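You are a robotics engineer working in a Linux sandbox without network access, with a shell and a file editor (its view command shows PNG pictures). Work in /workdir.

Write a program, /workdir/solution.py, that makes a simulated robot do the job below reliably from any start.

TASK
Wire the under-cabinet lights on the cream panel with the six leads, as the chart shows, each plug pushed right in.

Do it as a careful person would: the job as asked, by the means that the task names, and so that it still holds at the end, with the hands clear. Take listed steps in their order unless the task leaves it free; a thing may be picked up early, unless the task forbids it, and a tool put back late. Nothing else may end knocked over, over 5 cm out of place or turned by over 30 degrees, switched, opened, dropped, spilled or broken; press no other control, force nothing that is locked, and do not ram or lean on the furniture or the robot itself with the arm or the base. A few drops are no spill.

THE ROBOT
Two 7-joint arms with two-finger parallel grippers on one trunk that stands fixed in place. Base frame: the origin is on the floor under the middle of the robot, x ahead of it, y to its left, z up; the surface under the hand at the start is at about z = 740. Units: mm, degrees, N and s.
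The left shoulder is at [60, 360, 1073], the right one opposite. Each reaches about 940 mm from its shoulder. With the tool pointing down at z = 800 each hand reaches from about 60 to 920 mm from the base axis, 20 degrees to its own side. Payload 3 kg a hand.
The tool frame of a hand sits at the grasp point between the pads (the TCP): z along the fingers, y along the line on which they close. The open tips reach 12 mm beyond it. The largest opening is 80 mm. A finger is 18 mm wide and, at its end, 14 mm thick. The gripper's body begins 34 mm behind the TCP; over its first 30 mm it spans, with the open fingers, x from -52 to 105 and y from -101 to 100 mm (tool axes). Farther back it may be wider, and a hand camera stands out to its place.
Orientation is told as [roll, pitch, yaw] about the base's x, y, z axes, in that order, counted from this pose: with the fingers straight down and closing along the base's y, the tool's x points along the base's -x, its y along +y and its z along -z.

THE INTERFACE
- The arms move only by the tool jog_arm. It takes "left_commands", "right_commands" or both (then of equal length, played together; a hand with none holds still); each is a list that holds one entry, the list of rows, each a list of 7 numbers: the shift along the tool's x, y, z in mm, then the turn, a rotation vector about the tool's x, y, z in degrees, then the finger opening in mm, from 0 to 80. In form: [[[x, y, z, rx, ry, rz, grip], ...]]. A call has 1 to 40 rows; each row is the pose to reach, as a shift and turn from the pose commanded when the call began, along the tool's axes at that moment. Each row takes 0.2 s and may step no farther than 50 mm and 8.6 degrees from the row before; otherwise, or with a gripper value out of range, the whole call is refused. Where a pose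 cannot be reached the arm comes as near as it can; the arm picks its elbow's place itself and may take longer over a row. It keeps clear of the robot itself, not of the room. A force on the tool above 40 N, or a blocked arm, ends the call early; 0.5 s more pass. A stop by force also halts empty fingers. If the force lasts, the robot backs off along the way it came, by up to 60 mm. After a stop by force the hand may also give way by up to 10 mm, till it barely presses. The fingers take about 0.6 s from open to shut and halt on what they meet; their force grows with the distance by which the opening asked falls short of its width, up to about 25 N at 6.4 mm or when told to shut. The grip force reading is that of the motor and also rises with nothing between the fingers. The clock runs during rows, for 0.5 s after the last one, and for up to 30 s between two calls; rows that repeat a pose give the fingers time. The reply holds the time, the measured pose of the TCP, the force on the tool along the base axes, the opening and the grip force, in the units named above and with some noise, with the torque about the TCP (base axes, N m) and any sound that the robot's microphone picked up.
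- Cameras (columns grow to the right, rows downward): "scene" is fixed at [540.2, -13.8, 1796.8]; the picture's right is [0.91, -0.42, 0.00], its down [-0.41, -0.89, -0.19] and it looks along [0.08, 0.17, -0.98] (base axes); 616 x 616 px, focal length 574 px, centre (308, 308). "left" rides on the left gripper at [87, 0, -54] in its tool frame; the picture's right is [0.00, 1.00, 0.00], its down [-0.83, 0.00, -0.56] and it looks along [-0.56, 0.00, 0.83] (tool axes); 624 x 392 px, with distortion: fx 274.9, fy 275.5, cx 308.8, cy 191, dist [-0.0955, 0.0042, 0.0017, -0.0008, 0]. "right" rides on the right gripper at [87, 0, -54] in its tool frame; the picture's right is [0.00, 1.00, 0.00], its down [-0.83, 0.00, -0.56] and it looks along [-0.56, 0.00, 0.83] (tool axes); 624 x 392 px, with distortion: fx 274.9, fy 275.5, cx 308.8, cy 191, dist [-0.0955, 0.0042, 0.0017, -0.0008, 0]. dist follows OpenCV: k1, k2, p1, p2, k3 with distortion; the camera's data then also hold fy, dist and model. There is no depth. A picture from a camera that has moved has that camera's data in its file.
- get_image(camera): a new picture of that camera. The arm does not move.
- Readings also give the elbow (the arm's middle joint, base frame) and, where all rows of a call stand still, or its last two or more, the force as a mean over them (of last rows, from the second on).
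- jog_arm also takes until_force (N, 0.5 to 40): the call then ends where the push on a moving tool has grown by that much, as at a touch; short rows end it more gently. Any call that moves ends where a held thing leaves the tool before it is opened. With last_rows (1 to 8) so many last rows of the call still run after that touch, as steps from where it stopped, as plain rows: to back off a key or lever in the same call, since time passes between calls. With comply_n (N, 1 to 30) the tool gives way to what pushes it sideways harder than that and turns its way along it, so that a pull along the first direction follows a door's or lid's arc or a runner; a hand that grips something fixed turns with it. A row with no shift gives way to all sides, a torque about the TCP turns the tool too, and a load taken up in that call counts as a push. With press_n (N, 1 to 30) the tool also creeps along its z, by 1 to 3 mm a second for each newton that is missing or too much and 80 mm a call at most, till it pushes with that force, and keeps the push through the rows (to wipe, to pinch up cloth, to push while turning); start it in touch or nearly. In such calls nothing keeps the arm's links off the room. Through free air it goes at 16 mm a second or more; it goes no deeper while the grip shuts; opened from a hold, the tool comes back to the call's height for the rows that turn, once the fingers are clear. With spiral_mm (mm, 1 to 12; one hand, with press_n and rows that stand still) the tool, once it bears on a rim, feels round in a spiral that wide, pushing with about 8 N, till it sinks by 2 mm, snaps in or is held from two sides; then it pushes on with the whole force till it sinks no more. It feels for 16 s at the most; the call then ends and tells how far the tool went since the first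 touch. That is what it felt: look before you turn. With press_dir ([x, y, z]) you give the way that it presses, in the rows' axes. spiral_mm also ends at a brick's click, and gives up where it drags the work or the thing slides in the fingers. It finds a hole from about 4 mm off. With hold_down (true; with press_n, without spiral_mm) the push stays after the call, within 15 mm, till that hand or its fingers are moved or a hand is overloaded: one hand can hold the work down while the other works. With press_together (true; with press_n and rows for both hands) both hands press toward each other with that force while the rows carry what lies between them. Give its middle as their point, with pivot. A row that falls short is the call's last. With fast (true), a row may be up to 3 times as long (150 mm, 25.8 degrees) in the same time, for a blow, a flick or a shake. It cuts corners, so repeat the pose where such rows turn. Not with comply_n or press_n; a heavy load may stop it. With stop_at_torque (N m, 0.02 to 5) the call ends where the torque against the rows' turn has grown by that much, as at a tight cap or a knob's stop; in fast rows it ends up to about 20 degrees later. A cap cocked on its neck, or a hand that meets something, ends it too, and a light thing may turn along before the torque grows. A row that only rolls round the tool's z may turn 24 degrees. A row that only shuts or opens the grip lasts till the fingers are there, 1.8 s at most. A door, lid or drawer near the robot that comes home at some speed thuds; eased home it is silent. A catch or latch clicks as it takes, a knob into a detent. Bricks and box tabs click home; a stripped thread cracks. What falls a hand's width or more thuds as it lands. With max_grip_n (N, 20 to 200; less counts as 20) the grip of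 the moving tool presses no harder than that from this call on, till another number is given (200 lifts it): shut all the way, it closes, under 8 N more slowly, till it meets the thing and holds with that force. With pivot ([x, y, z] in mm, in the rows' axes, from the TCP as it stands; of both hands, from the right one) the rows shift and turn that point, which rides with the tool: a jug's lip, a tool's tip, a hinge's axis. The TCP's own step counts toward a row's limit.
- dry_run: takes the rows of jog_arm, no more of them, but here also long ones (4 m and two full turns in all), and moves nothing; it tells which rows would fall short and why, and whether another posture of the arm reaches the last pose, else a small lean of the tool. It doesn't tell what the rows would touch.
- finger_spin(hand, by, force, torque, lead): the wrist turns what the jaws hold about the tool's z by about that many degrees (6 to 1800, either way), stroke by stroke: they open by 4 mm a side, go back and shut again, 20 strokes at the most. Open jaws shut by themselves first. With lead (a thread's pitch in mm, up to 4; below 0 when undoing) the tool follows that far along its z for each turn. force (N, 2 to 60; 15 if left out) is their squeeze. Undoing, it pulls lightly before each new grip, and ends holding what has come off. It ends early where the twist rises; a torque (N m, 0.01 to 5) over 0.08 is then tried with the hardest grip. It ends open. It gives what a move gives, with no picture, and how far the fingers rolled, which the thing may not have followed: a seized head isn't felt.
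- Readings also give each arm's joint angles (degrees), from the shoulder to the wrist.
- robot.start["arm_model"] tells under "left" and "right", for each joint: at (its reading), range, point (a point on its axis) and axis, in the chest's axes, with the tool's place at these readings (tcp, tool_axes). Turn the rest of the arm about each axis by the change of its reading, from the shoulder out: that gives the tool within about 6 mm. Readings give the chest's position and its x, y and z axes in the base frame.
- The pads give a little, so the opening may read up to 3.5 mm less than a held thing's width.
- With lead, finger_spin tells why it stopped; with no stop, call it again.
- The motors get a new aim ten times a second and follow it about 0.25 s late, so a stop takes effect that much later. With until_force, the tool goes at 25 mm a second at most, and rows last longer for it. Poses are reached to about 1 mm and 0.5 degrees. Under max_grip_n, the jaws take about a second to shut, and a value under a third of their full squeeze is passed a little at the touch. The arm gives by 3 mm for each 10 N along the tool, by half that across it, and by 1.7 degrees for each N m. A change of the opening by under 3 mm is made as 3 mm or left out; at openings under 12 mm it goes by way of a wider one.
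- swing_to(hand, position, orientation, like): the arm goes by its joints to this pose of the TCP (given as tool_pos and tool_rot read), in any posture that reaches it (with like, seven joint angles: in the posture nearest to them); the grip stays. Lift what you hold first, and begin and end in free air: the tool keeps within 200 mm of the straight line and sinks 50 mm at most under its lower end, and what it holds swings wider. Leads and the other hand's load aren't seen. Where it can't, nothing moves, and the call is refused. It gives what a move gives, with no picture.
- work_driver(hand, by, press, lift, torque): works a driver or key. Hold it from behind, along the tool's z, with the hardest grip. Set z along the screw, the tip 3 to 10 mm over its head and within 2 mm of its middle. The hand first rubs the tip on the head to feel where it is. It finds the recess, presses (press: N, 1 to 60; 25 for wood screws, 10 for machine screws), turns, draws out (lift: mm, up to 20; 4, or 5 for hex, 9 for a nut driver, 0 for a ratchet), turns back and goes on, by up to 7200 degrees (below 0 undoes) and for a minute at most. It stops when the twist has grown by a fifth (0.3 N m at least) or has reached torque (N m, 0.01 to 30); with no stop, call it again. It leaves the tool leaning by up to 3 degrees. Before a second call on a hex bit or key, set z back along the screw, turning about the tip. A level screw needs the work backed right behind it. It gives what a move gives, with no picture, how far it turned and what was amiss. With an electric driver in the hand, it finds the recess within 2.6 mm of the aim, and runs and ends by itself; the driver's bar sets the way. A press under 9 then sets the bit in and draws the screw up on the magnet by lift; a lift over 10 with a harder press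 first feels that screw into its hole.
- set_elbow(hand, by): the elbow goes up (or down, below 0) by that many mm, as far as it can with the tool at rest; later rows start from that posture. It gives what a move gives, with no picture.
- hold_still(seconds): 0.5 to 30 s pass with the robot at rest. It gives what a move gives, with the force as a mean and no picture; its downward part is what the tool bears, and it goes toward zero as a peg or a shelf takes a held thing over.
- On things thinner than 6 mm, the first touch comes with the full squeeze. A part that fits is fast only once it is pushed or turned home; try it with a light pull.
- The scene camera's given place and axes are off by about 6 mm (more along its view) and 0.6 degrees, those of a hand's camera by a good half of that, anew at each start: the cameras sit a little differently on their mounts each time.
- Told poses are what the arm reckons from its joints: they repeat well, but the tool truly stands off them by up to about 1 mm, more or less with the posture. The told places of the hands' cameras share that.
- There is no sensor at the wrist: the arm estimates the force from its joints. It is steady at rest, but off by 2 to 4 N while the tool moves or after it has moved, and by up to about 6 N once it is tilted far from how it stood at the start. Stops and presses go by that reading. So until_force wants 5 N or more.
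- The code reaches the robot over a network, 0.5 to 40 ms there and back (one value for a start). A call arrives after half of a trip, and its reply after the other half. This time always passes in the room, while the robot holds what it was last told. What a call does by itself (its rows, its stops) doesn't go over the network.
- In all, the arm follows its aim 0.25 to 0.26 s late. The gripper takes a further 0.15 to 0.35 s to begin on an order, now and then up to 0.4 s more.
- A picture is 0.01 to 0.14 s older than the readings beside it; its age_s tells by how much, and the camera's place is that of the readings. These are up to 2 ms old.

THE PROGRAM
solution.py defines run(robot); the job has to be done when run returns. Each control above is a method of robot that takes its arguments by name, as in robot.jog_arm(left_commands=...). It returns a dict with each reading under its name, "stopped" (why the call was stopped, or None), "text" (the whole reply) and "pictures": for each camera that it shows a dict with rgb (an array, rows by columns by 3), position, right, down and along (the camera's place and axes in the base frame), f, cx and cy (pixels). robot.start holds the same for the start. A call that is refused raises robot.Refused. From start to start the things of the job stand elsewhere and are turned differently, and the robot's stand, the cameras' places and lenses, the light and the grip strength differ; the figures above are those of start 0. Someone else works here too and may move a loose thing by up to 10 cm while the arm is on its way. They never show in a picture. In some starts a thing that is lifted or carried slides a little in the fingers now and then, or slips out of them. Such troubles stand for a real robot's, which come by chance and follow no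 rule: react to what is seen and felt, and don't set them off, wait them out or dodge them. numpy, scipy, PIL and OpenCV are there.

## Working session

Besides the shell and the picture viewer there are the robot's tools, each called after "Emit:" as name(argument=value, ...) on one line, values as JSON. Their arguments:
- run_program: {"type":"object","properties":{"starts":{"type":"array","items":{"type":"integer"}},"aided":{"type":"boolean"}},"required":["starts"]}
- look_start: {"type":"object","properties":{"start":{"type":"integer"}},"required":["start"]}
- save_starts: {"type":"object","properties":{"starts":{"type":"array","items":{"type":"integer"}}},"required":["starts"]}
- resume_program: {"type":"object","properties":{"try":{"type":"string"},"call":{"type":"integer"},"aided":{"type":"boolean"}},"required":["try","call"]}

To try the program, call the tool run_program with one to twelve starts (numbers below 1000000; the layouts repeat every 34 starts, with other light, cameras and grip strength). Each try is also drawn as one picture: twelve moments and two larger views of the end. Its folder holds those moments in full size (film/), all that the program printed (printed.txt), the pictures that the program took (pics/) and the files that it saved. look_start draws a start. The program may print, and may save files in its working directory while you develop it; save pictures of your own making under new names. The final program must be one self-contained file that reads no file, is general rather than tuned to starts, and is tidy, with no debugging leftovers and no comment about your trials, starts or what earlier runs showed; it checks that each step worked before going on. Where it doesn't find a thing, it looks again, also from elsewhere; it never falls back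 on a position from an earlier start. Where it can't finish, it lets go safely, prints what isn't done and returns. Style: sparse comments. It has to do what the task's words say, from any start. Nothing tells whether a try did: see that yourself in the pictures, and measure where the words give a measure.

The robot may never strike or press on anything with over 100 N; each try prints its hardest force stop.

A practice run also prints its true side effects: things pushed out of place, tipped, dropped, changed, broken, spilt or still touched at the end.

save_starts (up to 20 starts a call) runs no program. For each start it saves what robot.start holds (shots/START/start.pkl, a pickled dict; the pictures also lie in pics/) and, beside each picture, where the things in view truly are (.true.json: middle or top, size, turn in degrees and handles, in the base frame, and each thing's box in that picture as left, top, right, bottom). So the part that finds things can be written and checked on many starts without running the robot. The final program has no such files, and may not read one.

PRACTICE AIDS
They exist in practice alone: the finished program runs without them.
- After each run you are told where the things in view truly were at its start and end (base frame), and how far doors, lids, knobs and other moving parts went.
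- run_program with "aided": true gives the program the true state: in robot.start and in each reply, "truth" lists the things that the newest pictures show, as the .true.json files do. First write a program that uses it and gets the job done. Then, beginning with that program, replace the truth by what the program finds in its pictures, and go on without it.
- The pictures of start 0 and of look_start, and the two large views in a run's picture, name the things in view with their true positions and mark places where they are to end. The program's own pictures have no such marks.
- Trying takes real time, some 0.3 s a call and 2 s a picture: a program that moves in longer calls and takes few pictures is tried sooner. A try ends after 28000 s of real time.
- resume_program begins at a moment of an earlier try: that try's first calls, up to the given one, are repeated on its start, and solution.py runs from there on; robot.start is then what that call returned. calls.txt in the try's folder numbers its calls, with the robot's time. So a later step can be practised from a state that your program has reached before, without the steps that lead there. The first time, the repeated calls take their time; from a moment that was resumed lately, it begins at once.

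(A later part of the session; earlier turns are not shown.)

```bash
cd /workdir && wc -l src/*.py wrap.py && cat src/1_head.py src/2_vision.py
```

```text
  115 src/1_head.py
  239 src/2_vision.py
  104 src/3_hand.py
   82 src/4_plan.py
  405 src/5_job.py
   95 wrap.py
 1040 total
"""Wires the under-cabinet light panel: six leads, twelve plugs. Units: mm, degrees, N."""
import itertools
from contextlib import suppress
from dataclasses import dataclass, replace

import cv2
import numpy as np
from scipy.optimize import least_squares, linear_sum_assignment
from scipy.spatial.transform import Rotation

# Panel frame: origin in the mouth of SPLITTER IN, y toward the driver, x away from the leads.
SOCKETS = {
    "DRIVER OUT": (0, 265), "DIMMER IN": (0, 173), "DIMMER SENSE": (0, 130), "DIMMER OUT": (0, 87),
    "SPLITTER IN": (0, 0), "SPLITTER A": (0, -40), "SPLITTER B": (0, -80), "SPLITTER C": (0, -120),
    "BRASS PUCK": (-2, -190), "BLACK PUCK": (-58, -265), "BAR": (-70, -23), "SENSOR": (-70, 265),
}
CHART = [
    ("white", "BRASS PUCK", "SPLITTER B"), ("white", "BLACK PUCK", "SPLITTER C"), ("white", "SPLITTER A", "BAR"),
    ("red", "SPLITTER IN", "DIMMER OUT"), ("red", "DIMMER IN", "DRIVER OUT"), ("grey", "DIMMER SENSE", "SENSOR"),
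]
COLOUR = {socket: colour for colour, *ends in CHART for socket in ends}
PARTNER = {a: b for _, *ends in CHART for a, b in (ends, ends[::-1])}
# In this order no seated plug stands where the hand has to lean.
ORDER = ["SPLITTER C", "SPLITTER B", "BRASS PUCK", "BLACK PUCK", "SPLITTER A", "BAR",
         "SPLITTER IN", "DIMMER OUT", "DRIVER OUT", "DIMMER IN", "SENSOR", "DIMMER SENSE"]
PANEL_TOP, BOARD, TABLE = -24, -33, -39
PANEL_EDGES = (-93, 32, -400, 385)
BLOCKS = [  # x from, x to, y from, y to, top
    (-26, 26, 240, 370, 0), (-26, 26, 65, 195, 0), (-26, 26, -140, 20, 0),
    (-83, -57, 250, 330, 0), (-83, -57, -43, 27, 0), (-82, -58, 30, 210, -11),
    (-15, 11, -210, -175, 0), (-32, 28, -270, -210, -6), (-71, -45, -285, -250, 0), (-88, -28, -345, -285, -6),
    (*PANEL_EDGES, PANEL_TOP), (-104, 43, -411, -370, -19), (-104, 43, 355, 396, -19),
]
SPLITTER_MIDDLE, DIMMER_MIDDLE = (0, -60), (0, 130)
TABLE_Z = 740

# Plug frame: origin in the middle of the body, x toward the nose, z across the wide face.
BODY = np.array([13.0, 6.0, 8.0])
ROUND = 2.2
NOSE = {"white": 9, "red": 10, "grey": 14}
HOLE = {"white": (5.8, 13.3), "red": (6.3, 6.3), "grey": (4.3, 4.3)}
CORD = 290
OPEN = 30
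SPAN = 255  # from a seated plug to its loose mate
CURL = -13  # by which the springy cord turns that mate

UP = np.array([0.0, 0.0, 1.0])


class Trouble(Exception):
    """A step did not work out."""


def turn(vector):
    return Rotation.from_rotvec(vector, degrees=True).as_matrix()


def unit(v):
    return v / np.linalg.norm(v, axis=-1, keepdims=True)


def heading(angle):
    return np.array([np.cos(np.radians(angle)), np.sin(np.radians(angle)), 0.0])


def bearing(v):
    return np.degrees(np.arctan2(v[1], v[0]))


def length(v):
    return np.linalg.norm(v, axis=-1)


def first(option):
    return option[0]


class Frame:
    def __init__(self, origin, axes):
        self.origin, self.axes = np.asarray(origin, float), np.asarray(axes, float)

    def place(self, local):
        return np.asarray(local, float) @ self.axes.T + self.origin

    def local(self, points):
        return (points - self.origin) @ self.axes

    def __matmul__(self, other):
        return Frame(self.place(other.origin), self.axes @ other.axes)

    def inverse(self):
        return Frame(-self.origin @ self.axes, self.axes.T)

    def shifted(self, by):
        return Frame(self.origin + by, self.axes)

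    def nudged(self, by):
        """Shifted by by[:3] and turned by by[3:], both in its own axes."""
        return self @ Frame(by[:3], turn(by[3:]))


def socket_at(panel, name):
    return panel.place([*SOCKETS[name], 0])


def segment_distance(points, a, b):
    along = np.clip((points - a) @ (b - a) / max((b - a) @ (b - a), 1e-6), 0, 1)
    return length(points - a - along[..., None] * (b - a))


def box_distance(points, half):
    q = np.abs(points) - half
    return length(np.maximum(q, 0)) + np.minimum(q.max(-1), 0)


class View:
    """A picture with its camera; `mount` corrects the told place of the camera."""

    def __init__(self, picture, mount=np.zeros(6)):
        self.rgb = picture["rgb"].astype(np.float32)
        self.told = Frame(picture["position"], np.column_stack([picture[k] for k in ("right", "down", "along")]))
        self.eye = self.told.nudged(mount)
        self.focal = np.array([picture["f"], picture.get("fy", picture["f"])])
        self.centre = np.array([picture["cx"], picture["cy"]])
        self.dist = np.array(picture.get("dist", np.zeros(5)), float)

    def project(self, points, eye=None):
        p = (eye or self.eye).local(points)
        x, y = (np.clip(p[..., i] / np.maximum(p[..., 2], 1), -1.6, 1.6) for i in (0, 1))
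        k1, k2, p1, p2, k3 = self.dist
        r = x * x + y * y
        s = 1 + r * (k1 + r * (k2 + r * k3))
        bent = [x * s + 2 * p1 * x * y + p2 * (r + 2 * x * x), y * s + p1 * (r + 2 * y * y) + 2 * p2 * x * y]
        return np.stack(bent, -1) * self.focal + self.centre

    def rays(self, pixels):
        flat = cv2.undistortPoints(((pixels - self.centre) / self.focal)[:, None], np.eye(3), self.dist)[:, 0]
        return unit(np.column_stack([flat, np.ones(len(flat))])) @ self.eye.axes.T

    def sample(self, image, points):
        uv = self.project(points).astype(np.float32)
        return cv2.remap(image, uv[..., 0], uv[..., 1], cv2.INTER_LINEAR)

    def shows(self, points, margin=8):
        """Inside the picture, and above the rows that the fingers fill."""
        uv = self.project(points)
        limit = [self.rgb.shape[1] - margin, self.centre[1] + 0.24 * self.focal[1]]
        return (uv > margin).all(-1) & (uv < limit).all(-1)

    def tint(self, colour):
        """About 0 on wood, lit or shaded, and about 1 on a lead of this colour."""
        r, g, b = cv2.GaussianBlur(self.rgb, (0, 0), 0.5).transpose(2, 0, 1)
        wood = (r > 1.08 * g) & (r < 1.7 * g) & (g > 1.15 * b) & (g < 2.2 * b) & (r > 25)
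        if wood.sum() < 500:
            return np.zeros_like(r)
        level = np.median(r[wood])
        if colour == "red":
            return (r - np.median(r[wood] / g[wood]) * g) / (0.6 * level)
        return (b - np.median(b[wood] / r[wood]) * r) / (0.5 * level)


def grid(frame, xs, ys, z=0.0):
    """Points of a level plane of the frame; rows follow xs, columns ys."""
    x, y = np.meshgrid(xs, ys, indexing="ij")
    return frame.place(np.stack([x, y, np.full_like(x, z, dtype=float)], -1))


def find_panels(view):
    """Rough frames that the panel may have, from its yellow splitter and blue dimmer; the likeliest first."""
    points = grid(Frame([0, 0, TABLE_Z - TABLE], np.eye(3)), np.arange(300, 1100, 2), np.arange(-700, 800, 2))
    r, g, b = np.log(view.sample(cv2.GaussianBlur(view.rgb, (0, 0), 1), points) + 4).transpose(2, 0, 1)
    lit, sallow = g > np.log(40), 2.4 * g - 1.4 * r - b
    if not lit.any():
        return []
    yellow = lit & (sallow > np.median(sallow[lit]) + 0.11) & (r > g)
    blue = lit & (b - r > 0.11) & (b - r < 0.8) & (b > g)
    blobs = []
    for mask, long in ((yellow, 160), (blue, 130)):
        mask = cv2.morphologyEx(mask.astype(np.uint8), cv2.MORPH_CLOSE, np.ones((5, 5)))
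        mask = cv2.morphologyEx(mask, cv2.MORPH_OPEN, np.ones((7, 7)))
        rects = [cv2.minAreaRect(c) for c in cv2.findContours(mask, cv2.RETR_EXTERNAL, cv2.CHAIN_APPROX_SIMPLE)[0]]
        blobs.append([points[round(v), round(u)] for (u, v), size, _ in rects
                      if -25 < 2 * max(size) - long < 60 and 35 < 2 * min(size) < 115])
    apart, frames = DIMMER_MIDDLE[1] - SPLITTER_MIDDLE[1], []
    for splitter, dimmer in sorted(itertools.product(*blobs), key=lambda pair: abs(length(pair[1] - pair[0]) - apart)):
        angle = bearing(dimmer - splitter) - 90
        if abs(length(dimmer - splitter) - apart) < 25 and abs(angle) < 45:
            axes = turn(UP * angle)
            frames.append(Frame((splitter + dimmer) / 2 - axes @ [0, SPLITTER_MIDDLE[1] + apart / 2, 0], axes))
    return frames


def find_hole(view, panel, name, gate):
    """Pixel of a socket's mouth within `gate` of where the panel's frame puts it, or None."""
    spot = Frame(socket_at(panel, name), panel.axes)
    sight = view.eye.origin - spot.origin
    if length(sight) > 270 or sight[2] < 0.3 * length(sight) or not view.shows(spot.origin):
        return None
    half, cell = np.array(HOLE[COLOUR[name]]) / 2, 0.25
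    reach = np.ceil((half + 3) / cell)
    inner = grid(Frame(np.zeros(3), np.eye(3)), *(np.arange(-n, n + 1) * cell for n in reach))[..., :2]
    edge = box_distance(inner, half) if COLOUR[name] == "white" else length(inner) - half[0]
    shape = np.tanh(edge / 0.7).astype(np.float32)
    slack = int(gate / cell)
    patch = view.sample(view.rgb.max(2), grid(spot, *(np.arange(-n - slack, n + slack + 1) * cell for n in reach)))
    match = cv2.matchTemplate(patch, shape, cv2.TM_CCOEFF_NORMED)
    i, j = np.unravel_index(match.argmax(), match.shape)
    under = patch[i:i + shape.shape[0], j:j + shape.shape[1]]
    if match[i, j] < 0.8 or not 0 < min(i, j) <= max(i, j) < 2 * slack or under[edge < -1].mean() > 0.8 * under[edge > 1.5].mean():
        return None
    peak = [k + (a - c) / (2 * (a - 2 * b + c)) for k, (a, b, c) in ((i, match[i - 1:i + 2, j]), (j, match[i, j - 1:j + 2]))]
    return view.project(spot.place([*((np.array(peak) - slack) * cell), 0]))


def fit_panel(views, panel, mount, gates, panel_slack, mount_slack):
    """Fits the panel (x, y, z, turn) and the camera's mount to the sockets in view."""
    x, errors = np.zeros(10), np.zeros((0, 2))

    def unpack(x):
        return panel.nudged([*x[:3], 0, 0, x[3]]), mount + x[4:]

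    def misses(x):
        frame, fix = unpack(x)
        eyes = {view: view.told.nudged(fix) for view in views}
        return np.array([view.project(socket_at(frame, name), eyes[view]) - uv for view, name, uv in seen])

    for gate in gates:
        frame, fix = unpack(x)
        for view in views:
            view.eye = view.told.nudged(fix)
        seen = [(view, name, find_hole(view, frame, name, gate)) for view in views for name in SOCKETS]
        seen = [s for s in seen if s[2] is not None]
        if not seen:
            return panel, mount, []
        slack = np.r_[panel_slack, mount_slack]
        x = slack * least_squares(lambda w: np.r_[softened(misses(w * slack).ravel() / 0.3), w], x / slack).x
        errors = length(misses(x))
    return *unpack(x), [name for (_, name, _), e in zip(seen, errors) if e < 1.5]


def softened(residuals):
    """Residuals whose squares grow only as the logarithm, so that outliers count little."""
    return np.sign(residuals) * np.sqrt(4 * np.log1p(residuals ** 2 / 4))


def plug_distance(points):
    """Signed distance to the body and its strain relief, in the plug's frame."""
    body = box_distance(points, BODY - ROUND) - ROUND
    back = -points[..., 0] - BODY[0]
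    relief = np.maximum(length(points[..., 1:]) - 3.5 + back / 8, np.abs(back - 3) - 5)
    return np.minimum(body, relief)


def outline(view, plug, colour):
    """Rays through the edges that the lead's colour has around the plug."""
    corners = view.project(plug.place(list(itertools.product((-27, 20), (-13, 13), (-14, 14)))))
    low = np.maximum(corners.min(0), 0).astype(int)
    high = np.minimum(corners.max(0), view.rgb.shape[1::-1]).astype(int)
    if (high - low).min() < 8:
        return np.zeros((0, 3))
    crop = cv2.resize(view.tint(colour)[low[1]:high[1], low[0]:high[0]], None, fx=4, fy=4, interpolation=cv2.INTER_CUBIC)
    disc = cv2.getStructuringElement(cv2.MORPH_ELLIPSE, (17, 17))
    top, bottom = cv2.dilate(crop, disc), cv2.erode(crop, disc)
    contours = cv2.findContours((crop > (top + bottom) / 2).astype(np.uint8), cv2.RETR_LIST, cv2.CHAIN_APPROX_NONE)[0]
    u, v = np.concatenate([np.zeros((0, 2), int), *(c[::4, 0] for c in contours)]).T
    sharp = (top[v, u] > 0.35) & (bottom[v, u] < 0.5 * top[v, u])
    sharp &= (np.minimum(u, v) > 0) & (u < crop.shape[1] - 1) & (v < crop.shape[0] - 1)
    pixels = (np.column_stack([u, v])[sharp] + 0.5) / 4 - 0.5 + low
    return view.rays(pixels) if len(pixels) else np.zeros((0, 3))


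def fit_plug(views, plug, colour, slack, gates=(5, 2.5, 1.2)):
    """Fits the plug's shape to its outlines. Returns its frame and the worst view's share of matched outline."""
    rays = [outline(view, plug, colour) for view in views]
    eyes = np.concatenate([np.tile(view.eye.origin, (len(r), 1)) for view, r in zip(views, rays)])
    owner = np.concatenate([np.full(len(r), i) for i, r in enumerate(rays)])
    rays, slack, w = np.concatenate(rays), np.asarray(slack, float), np.zeros(6)
    if len(rays) < 20:
        return plug, 0.0

    def grazes(frame):
        """Where each ray comes nearest to the plug, and how near."""
        depth = ((frame.origin - eyes) * rays).sum(1)[:, None] + np.arange(-20, 20, 0.7)
        points = eyes[:, None] + depth[..., None] * rays[:, None]
        gaps = plug_distance(frame.local(points))
        return points[np.arange(len(rays)), gaps.argmin(1)], gaps.min(1)

    for gate in np.repeat(gates, 2):
        frame = plug.nudged(w * slack)
        points, gaps = grazes(frame)
        x, across = frame.local(points)[:, 0], length(frame.local(points)[:, 1:])
        used = (np.abs(gaps) < gate) & (x > -20) & ((x < 12) | (across > 4.5))
        if used.sum() < 20:
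            return plug, 0.0
        normals = np.stack([plug_distance(frame.local(points[used] + d)) - plug_distance(frame.local(points[used] - d))
                            for d in 0.7 * np.eye(3)], -1)
        normals = unit(normals - rays[used] * (normals * rays[used]).sum(1, keepdims=True) + 1e-9) @ frame.axes
        slopes = -np.column_stack([normals, np.radians(np.cross(frame.local(points[used]), normals))]) * slack
        weights = 1 / (0.3 * gate) / np.hypot(1, gaps[used] / (0.3 * gate))
        w = w + np.linalg.lstsq(np.r_[slopes * weights[:, None], np.eye(6)], np.r_[-gaps[used] * weights, -w], rcond=None)[0]
    frame = plug.nudged(w * slack)
    points, gaps = grazes(frame)
    on_body = (np.abs(gaps) < 0.6) & (np.abs(frame.local(points)[:, 0]) < 12)
    return frame, min((on_body & (owner == i)).sum() / (0.85 * 48 * view.focal[0] / length(view.eye.origin - frame.origin))
                      for i, view in enumerate(views))


def panel_colour(views, panel):
    """The colour of the panel's bare middle strip, as a reference for white."""
    points = grid(panel, np.arange(-46, -36, 2), np.arange(-170, 340, 4), PANEL_TOP)
    return np.median(np.concatenate([view.sample(view.rgb, points)[view.shows(points)] for view in views]), 0)


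def hidden_by_panel(view, panel):
    mask = np.zeros(view.rgb.shape[:2], np.uint8)
    for x0, x1, y0, y1, top in BLOCKS:
        cuts = np.linspace(y0 - 1.5, y1 + 1.5, 2 + int((y1 - y0) / 60))
        for ys in zip(cuts, cuts[1:]):
            uv = view.project(panel.place(list(itertools.product((x0 - 1.5, x1 + 1.5), ys, (max(top - 24, BOARD), top)))))
            cv2.fillConvexPoly(mask, cv2.convexHull(uv.round().astype(np.int32)), 1)
    return mask


def spot_plugs(view, panel, white):
    """Colours and rough frames of the plugs that lie beside the panel."""
    middle = panel.local(view.eye.origin + 230 * view.eye.axes[:, 2])
    points = grid(panel, np.arange(-330, 160.0), middle[1] + np.arange(-330, 330.0), BOARD + BODY[2])
    sight = view.eye.origin - points
    good = view.shows(points) & (sight[..., 2] > 0.6 * length(sight))
    beside = view.sample(hidden_by_panel(view, panel), points) == 0
    r, g, b = view.sample(cv2.GaussianBlur(view.rgb, (0, 0), 0.6) / white.astype(np.float32), points).transpose(2, 0, 1)
    angles, found = np.arange(0, 360, 4), []
    spokes = np.array([heading(a)[:2] for a in angles])[:, None] * np.arange(14, 37)[:, None]
    for colour, mask in (("red", (r > 1.75 * g + 0.03)), ("white", (b > 0.85 * r + 0.01) & beside)):
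        mask = (mask & good).astype(np.uint8)
        bodies = cv2.morphologyEx(mask, cv2.MORPH_OPEN, cv2.getStructuringElement(cv2.MORPH_ELLIPSE, (9, 9)))
        count, labels, stats, centres = cv2.connectedComponentsWithStats(bodies)
        soft = cv2.GaussianBlur(mask.astype(np.float32), (0, 0), 1.5)
        for k in range(1, count):
            j, i, wide, tall, area = stats[k]
            near = np.s_[max(i - 4, 0):i + tall + 4, max(j - 4, 0):j + wide + 4]
            if not 200 < area < 1000 or max(wide, tall) > 52 or not good[near].all():
                continue
            at = (centres[k][::-1] + spokes).astype(np.float32)
            cord = cv2.remap(soft, at[..., 1], at[..., 0], cv2.INTER_LINEAR).mean(1)
            if cord.max() < 0.35:
                continue
            shade = np.percentile(r[labels == k], 80) / np.percentile(r[near][mask[near] == 0], 60)
            origin = points[round(centres[k][1]), round(centres[k][0])]
            found.append(("grey" if colour == "white" and shade < 1.53 else colour,
                          Frame(origin, panel.axes @ turn(UP * (angles[cord.argmax()] + 180)))))
    return found
```

```bash
cd /workdir && cat src/3_hand.py src/4_plan.py wrap.py build.sh ed.py lg.sh
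```

```text
DOWN = np.diag([-1.0, 1.0, -1.0])
CAMERA = np.array([87.0, 0.0, -54.0])


def pose(origin, roll=0.0, pitch=0.0, yaw=0.0):
    return Frame(origin, Rotation.from_euler("xyz", [roll, pitch, yaw], degrees=True).as_matrix() @ DOWN)


class Hand:
    def __init__(self, robot, side):
        self.robot, self.side, self.reply = robot, side, robot.start
        self.sign = 1 if side == "left" else -1
        self.shoulder = np.add(robot.start["chest position"], robot.start["arm_model"][side]["point"][0])
        self.mid_yaw = -40 if side == "left" else 70
        self.aim, self.grip = self.tool, min(self.read("opening"), 80.0)
        self.mount, self.white, self.panel_z = np.zeros(6), None, None
        self.heard = ""

    def read(self, name):
        return np.array(self.reply[f"{self.side}_{name}"], float)[()]

    @property
    def tool(self):
        return pose(self.read("tool_pos"), *self.read("tool_rot"))

    def numbers(self, frame):
        """Position and angles, the yaw counted within the wrist's range."""
        roll, pitch, yaw = Rotation.from_matrix(frame.axes @ DOWN).as_euler("xyz", degrees=True)
        return np.array([*frame.origin, roll, pitch, (yaw - self.mid_yaw + 180) % 360 + self.mid_yaw - 180])

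    def path(self, waypoints, step, swing):
        poses, last = [], self.numbers(self.aim)
        for goal in map(self.numbers, waypoints):
            count = max(1, int(np.ceil(max(length((goal - last)[:3]) / step, length((goal - last)[3:]) / swing))))
            poses += [pose(n[:3], *n[3:]) for n in np.linspace(last, goal, count + 1)[1:]]
            last = goal
        return poses

    def commands(self, poses):
        steps = [self.aim.inverse() @ p for p in poses]
        rows = [[*map(float, [*s.origin, *Rotation.from_matrix(s.axes).as_rotvec(degrees=True), self.grip])] for s in steps]
        return {f"{self.side}_commands": [rows]}

    def jog(self, poses, **options):
        self.reply = self.robot.jog_arm(**self.commands(poses), **options)
        self.heard += str(self.reply.get("heard", ""))

    def move(self, *waypoints, step=40, swing=7, rest=0, grip=None, **options):
        """Returns False where a force stopped the hand."""
        self.grip = self.grip if grip is None else grip
        poses = self.path(waypoints or [self.aim], step, swing)
        poses += poses[-1:] * rest
        for k in range(0, len(poses), 20):
            self.jog(poses[k:k + 20], **options)
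            if self.reply["stopped"]:
                line = self.path(poses[k:k + 20], 0.25, 1)
                self.aim = min(line, key=lambda p: length(p.origin - self.tool.origin))
                if length(self.aim.origin - self.tool.origin) > 3:
                    self.aim = self.tool
                return False
            self.aim = poses[k:k + 20][-1]
        return True

    def go(self, *waypoints, **options):
        """A move through free air."""
        if not self.move(*waypoints, **options):
            raise Trouble(f"the {self.side} hand was stopped on its way")
        miss = self.aim.inverse() @ self.tool
        if length(miss.origin) > 3.5 or np.trace(miss.axes) < 2.997:
            self.aim = self.tool
            return False
        return True

    def look(self):
        return View(self.robot.get_image(camera=self.side)["pictures"][self.side], self.mount)

    def stretch(self, frame):
        """Distance of the wrist from the shoulder."""
        x, y, z = frame.local(self.shoulder)
        return np.hypot(np.hypot(x, y) - 88, z + 207)

    def twist(self, frame):
        """How far the last joint would stand from the middle of its range."""
        return abs(self.sign * (self.numbers(frame)[5] - bearing(frame.origin - self.shoulder)) + 45)

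    def at_height(self, z):
        return self.aim.shifted(UP * (z - self.aim.origin[2]))

    def rise(self, z):
        if self.aim.origin[2] < z - 1:
            self.go(self.at_height(z))

    def swing(self, origin):
        """To a place in free air, with the fingers down and the elbow on top."""
        out = self.sign * bearing(origin - self.shoulder)
        like = [-out, (length((origin - self.shoulder)[:2]) - 520) / 7, 0, 125, 0, 55, -out]
        try:
            self.reply = self.robot.swing_to(hand=self.side, position=list(map(float, origin)), orientation=[0, 0, 0],
                                             like=list(map(float, like)))
            self.aim = self.tool if self.reply["stopped"] else pose(origin)
        except self.robot.Refused:
            self.go(pose(origin))


def shell(outline_xz, y0, y1, pitch=7):
    """Points on the sides of a prism of the tool's frame."""
    corners = np.array(outline_xz, float)
    ring = np.concatenate([np.linspace(a, b, 2 + int(length(b - a) / pitch))[:-1] for a, b in zip(corners, np.roll(corners, -1, 0))])
    return np.array([(x, y, z) for x, z in ring for y in np.linspace(y0, y1, 2 + int(abs(y1 - y0) / pitch))])


PALM = np.concatenate([
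    shell([(-23, -35), (23, -35), (31, -60), (31, -95), (-31, -95), (-31, -60)], -101, 101, 10),
    shell([(-52, -45), (-30, -45), (-30, -83), (-52, -83)], -18, 18),
    shell([(97, -47), (108, -67), (90, -81), (28, -100), (28, -88), (77, -61)], -12, 12),
    shell([(-45, -100), (45, -100), (45, -170), (-45, -170)], -35, 35, 14),
])


def hand_points(opening):
    finger = np.concatenate([shell([(-9, 12), (9, 12), (9, -8), (-9, -8)], 0, 14, 6),
                             shell([(-9, -8), (9, -8), (10, -35), (-10, -35)], 8, 26, 9)]) + [0, opening / 2, 0]
    return np.concatenate([PALM, finger, finger * [1, -1, 1]])


def clearance(tool, opening, boxes):
    """Least gap between the hand and the boxes; the fingertips may come nearer than the rest."""
    local = hand_points(opening)
    points, bonus = tool.place(local), 3.0 * (local[:, 2] > 0)
    near = [(frame, half) for frame, half in boxes if box_distance(frame.local(tool.origin), half) < 190]
    return min([20, *((box_distance(frame.local(points), half) + bonus).min() for frame, half in near)])


@dataclass
class Grasp:
    angle: float  # between the fingers and the plug's nose
    back: float  # of the TCP behind the body's front face
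    skew: float = 0  # of the hand against the plug, which the pads turn square
    flip: bool = False  # the camera on the cord's side

    @property
    def opening(self):
        return OPEN + abs(self.skew) / 4

    def tool(self, plug):
        nose = turn(UP * self.skew) @ plug.axes[:, 0]
        up = unit(UP - nose * nose[2])
        c, s = heading(self.angle)[:2]
        x, z = (s * nose + c * up) * (-1 if self.flip else 1), c * nose - s * up
        height = 12 * s + 9 * abs(c) - (3 if is_flat(plug) else 4)
        return Frame(plug.origin + (BODY[0] - self.back) * nose + height * up, np.column_stack([x, np.cross(z, x), z]))


def is_flat(plug):
    return abs(plug.axes[2, 1]) > abs(plug.axes[2, 2])


def resting(point, yaw, flat, floor):
    """The frame of a plug that lies on a level surface."""
    return Frame([*point[:2], floor + BODY[1 if flat else 2]], turn(UP * yaw) @ turn([90 * flat, 0, 0]))


def squeezed(tool, plug, flat):
    """The plug's frame in the tool's, once the pads have centred and squared it."""
    hold = tool.inverse() @ plug
    nose, across = unit(hold.axes[:, 0] * [1, 0, 1]), np.array([0.0, 1.0, 0.0])
    side = np.cross(across, nose) if flat else across
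    return Frame(hold.origin * [1, 0, 1], np.column_stack([nose, side, np.cross(nose, side)]))


def seated(hold, mouth, lean):
    """The tool's frame with the held plug home in a socket, leaning toward the bearing `lean`."""
    nose, across = hold.axes[:, 0], np.array([0.0, 1.0, 0.0])
    toward = unit(np.cross(across, nose))
    axes = np.column_stack([-UP, heading(lean), np.cross(-UP, heading(lean))]) @ np.array([nose, toward, np.cross(nose, toward)])
    return Frame(mouth - axes @ hold.place([BODY[0], 0, 0]), axes)


@dataclass(eq=False)
class Plug:
    colour: str
    frame: Frame
    mate: "Plug" = None
    socket: str = None




# ---- practice wrapper ----
import pickle, sys, time, traceback
np.set_printoptions(suppress=True, precision=1, linewidth=250)
_log = open("log.txt", "w"); _ev = []; _st = {"n": 0, "t": 0, "truth": {}, "t0": time.time()}
def LOG(*a):
    print(f"[{_st['n']} {_st['t']:.0f}s]", *a, file=_log, flush=True)
def _d(p):
    n = p.axes[:, 0]; side = unit(np.cross(UP, n) + 1e-9)
    return f"{p.origin} yaw {bearing(n):.1f} el {np.degrees(np.arcsin(np.clip(n[2],-1,1))):.1f} roll {np.degrees(np.arctan2(p.axes[:,1]@np.cross(n,side),p.axes[:,1]@side)):.1f}"
def _h(p):
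    return f"{p.origin} ang {np.degrees(np.arctan2(p.axes[0,0],p.axes[2,0])):.1f}"
class _Proxy:
    def __init__(s, r):
        s.r = r; s.start = r.start; s.Refused = r.Refused; s.last = r.start
    def __getattr__(s, name):
        def call(**kw):
            out = getattr(s.r, name)(**kw); _st["n"] += 1
            if name == "get_image":
                pic = out["pictures"][kw["camera"]]; pic["n"] = _st["n"]
                _ev.append(("pic", _st["n"], kw["camera"], {k: v for k, v in s.last.items() if k not in ("pictures", "text", "truth", "arm_model")}, out.get("truth")))
                LOG("PIC", kw["camera"])
            elif name == "dry_run":
                LOG("DRY", {k: v for k, v in out.items() if k != "pictures"})
            else:
                s.last = out; _st["t"] = out["time_s"]
                h = kw.get("hand") or ("left" if "left_commands" in kw else "right")
                rows = kw.get(h + "_commands", [[]])[0]
                LOG("  ", name[:3], h[0], len(rows), {k: v for k, v in kw.items() if "comm" not in k and k != "press_dir"} or "", out[h + "_tool_pos"], out[h + "_tool_rot"], "F", out[h + "_contact_force"], "o", out[h + "_opening"],
                    "q", np.round(out[h + "_joint angles"]).astype(int).tolist(), (out["stopped"] or "")[:90], out.get("heard", ""), out.get(f"the {h} tool went since the first touch", ""))
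            return out
        return call
def _trace(owner, name, show):
    f = owner[name] if isinstance(owner, dict) else getattr(owner, name)
    def g(*a, **k):
        t = time.process_time(); out = f(*a, **k)
        LOG(name, show(a, out), f"({time.process_time()-t:.1f})")
        return out
    owner.__setitem__(name, g) if isinstance(owner, dict) else setattr(owner, name, g)
_vi = View.__init__
def _view(s, picture, *a):
    _vi(s, picture, *a); s.n = picture.get("n", 0)
View.__init__ = _view
def _fp(a, o):
    _ev.append(("fit", [v.n for v in a[0]], a[2], (a[1].origin, a[1].axes), (o[0].origin, o[0].axes), o[1]))
    return f"{[v.n for v in a[0]]} {a[2]} {_d(o[0])} q {o[1]:.2f}"
def _pp(a, o):
    _ev.append(("panel", [v.n for v in a[0]], (o[0].origin.copy(), o[0].axes), o[1]))
    return f"{o[0].origin} {bearing(o[0].axes[:,0]):.2f} {np.round(o[1],2).tolist()} {len(o[2])} {o[2] if len(o[2])<8 else ''}"
def _ch(a, o):
    _ev.append(("hold", _st["n"], a[2].colour, (a[3].origin, a[3].axes)))
    return f"{_h(a[3])} -> {a[3].local(o.origin)}"
_trace(globals(), "fit_plug", _fp)
_trace(globals(), "fit_panel", _pp)
_trace(Job, "check_hold", _ch)
_trace(Job, "refine", lambda a, o: f"{a[2]} {_d(o[0])} q {o[1]:.2f}")
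_trace(Job, "locate", lambda a, o: f"{o.side} {_d(a[2].frame)}")
_trace(Job, "plan_move", lambda a, o: f"{o[0]:.1f} {_d(o[2]) if o[1] else None} {o[1]}")
_trace(Job, "push_home", lambda a, o: f"{o} off {a[1].tool.origin - a[2].origin}")
_trace(Job, "find_leads", lambda a, o: " | ".join(f"{p.colour} {p.frame.origin[:2]}" for p in a[0].plugs))
_bg = Job.best_grasp
def _best(s, hand, frame, grasps, obstacles, **k):
    o = _bg(s, hand, frame, grasps, obstacles, **k)
    if sys._getframe(1).f_code.co_name == "attempt": LOG("PLAN", f"{o[0]:.1f}", o[1], "seat", [round(float(g[0]), 1) for g in grasps[:1]])
    return o
Job.best_grasp = _best
_ins = Job.insert
def _insert(s, hand, plug, hold, socket, biases):
    cost, lean = s.best_lean(hand, plug, hold, socket, s.obstacles(plug))
    LOG("INSERT", socket, "lean", round(lean), round(cost, 1)); n0 = _st["n"]
    try: _ins(s, hand, plug, hold, socket, biases)
    except Trouble: hand.look(); raise
    off = plug.frame.place([13, 0, 0]) - socket_at(s.panel, socket)
    LOG("DONE", socket, "lean/side/z", np.array([off @ heading(lean), off @ heading(lean + 90), off[2]]), f"real {time.time()-_st['t0']:.0f}")
    _ev.append(("done", n0, _st["n"], socket, (hold.origin, hold.axes)))
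    if SCENES: s.robot.get_image(camera="scene")
Job.insert = _insert
SCENES = False
_con = Job.connect
def _connect(s, socket):
    LOG("==== CONNECT", socket); _con(s, socket)
    if socket not in s.filled(): print("FAILED", socket); raise KeyboardInterrupt
Job.connect = _connect
_ti = Trouble.__init__
def _trouble(s, m): _ti(s, m); LOG("TROUBLE", m)
Trouble.__init__ = _trouble
_run = run
def run(robot):
    try:
        _run(_Proxy(robot))
    except KeyboardInterrupt: pass
    except Exception:
        LOG(traceback.format_exc()); print(traceback.format_exc()[-600:])
    pickle.dump(_ev, open("ev.pkl", "wb"))
cd /workdir; cat src/[0-9]*.py > solution.py; [ "$1" = final ] || cat wrap.py >> solution.py; python3 -c "import solution" ; rm -f log.txt
def sub(f,a,b):
    s=open(f).read(); assert s.count(a)==1,(f,a,s.count(a)); open(f,'w').write(s.replace(a,b))
def between(f,a,b,new):
    s=open(f).read(); i=s.index(a); j=s.index(b,i); open(f,'w').write(s[:i]+new+s[j:])
J='/workdir/src/5_job.py'; H='/workdir/src/3_hand.py'; P='/workdir/src/4_plan.py'; V='/workdir/src/2_vision.py'; K='/workdir/src/1_head.py'; W='/workdir/wrap.py'
# sh lg.sh run [from to]  : brief log, or full log between two calls
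if [ -n "$2" ]; then awk -v a=$2 -v b=$3 '{n=substr($1,2)+0; if(n>=a&&n<=b) print}' runs/$1/log.txt | grep -v "fit_plug\|PLAN\|PIC" | sed 's/stopped in row/STOP/; s/ (left hand)//; s/ (right hand)//; s/ q \[[^]]*\]//; s/  */ /g' | cut -c1-${W:-170}
else grep "^\[" runs/$1/log.txt | grep -v "   jog\|PIC\|fit_plug\|refine\|   swi\|check_hold\|push_home True\|fit_panel\|CONNECT\|find_leads" | awk '/PLAN/{if(p)next;p=1;print;next}{p=0;print}' | sed 's/Grasp(angle=//; s/, flip=False)//; s/ el -*0.0 roll -*0.0//; s/  */ /g' | cut -c1-150; fi
```

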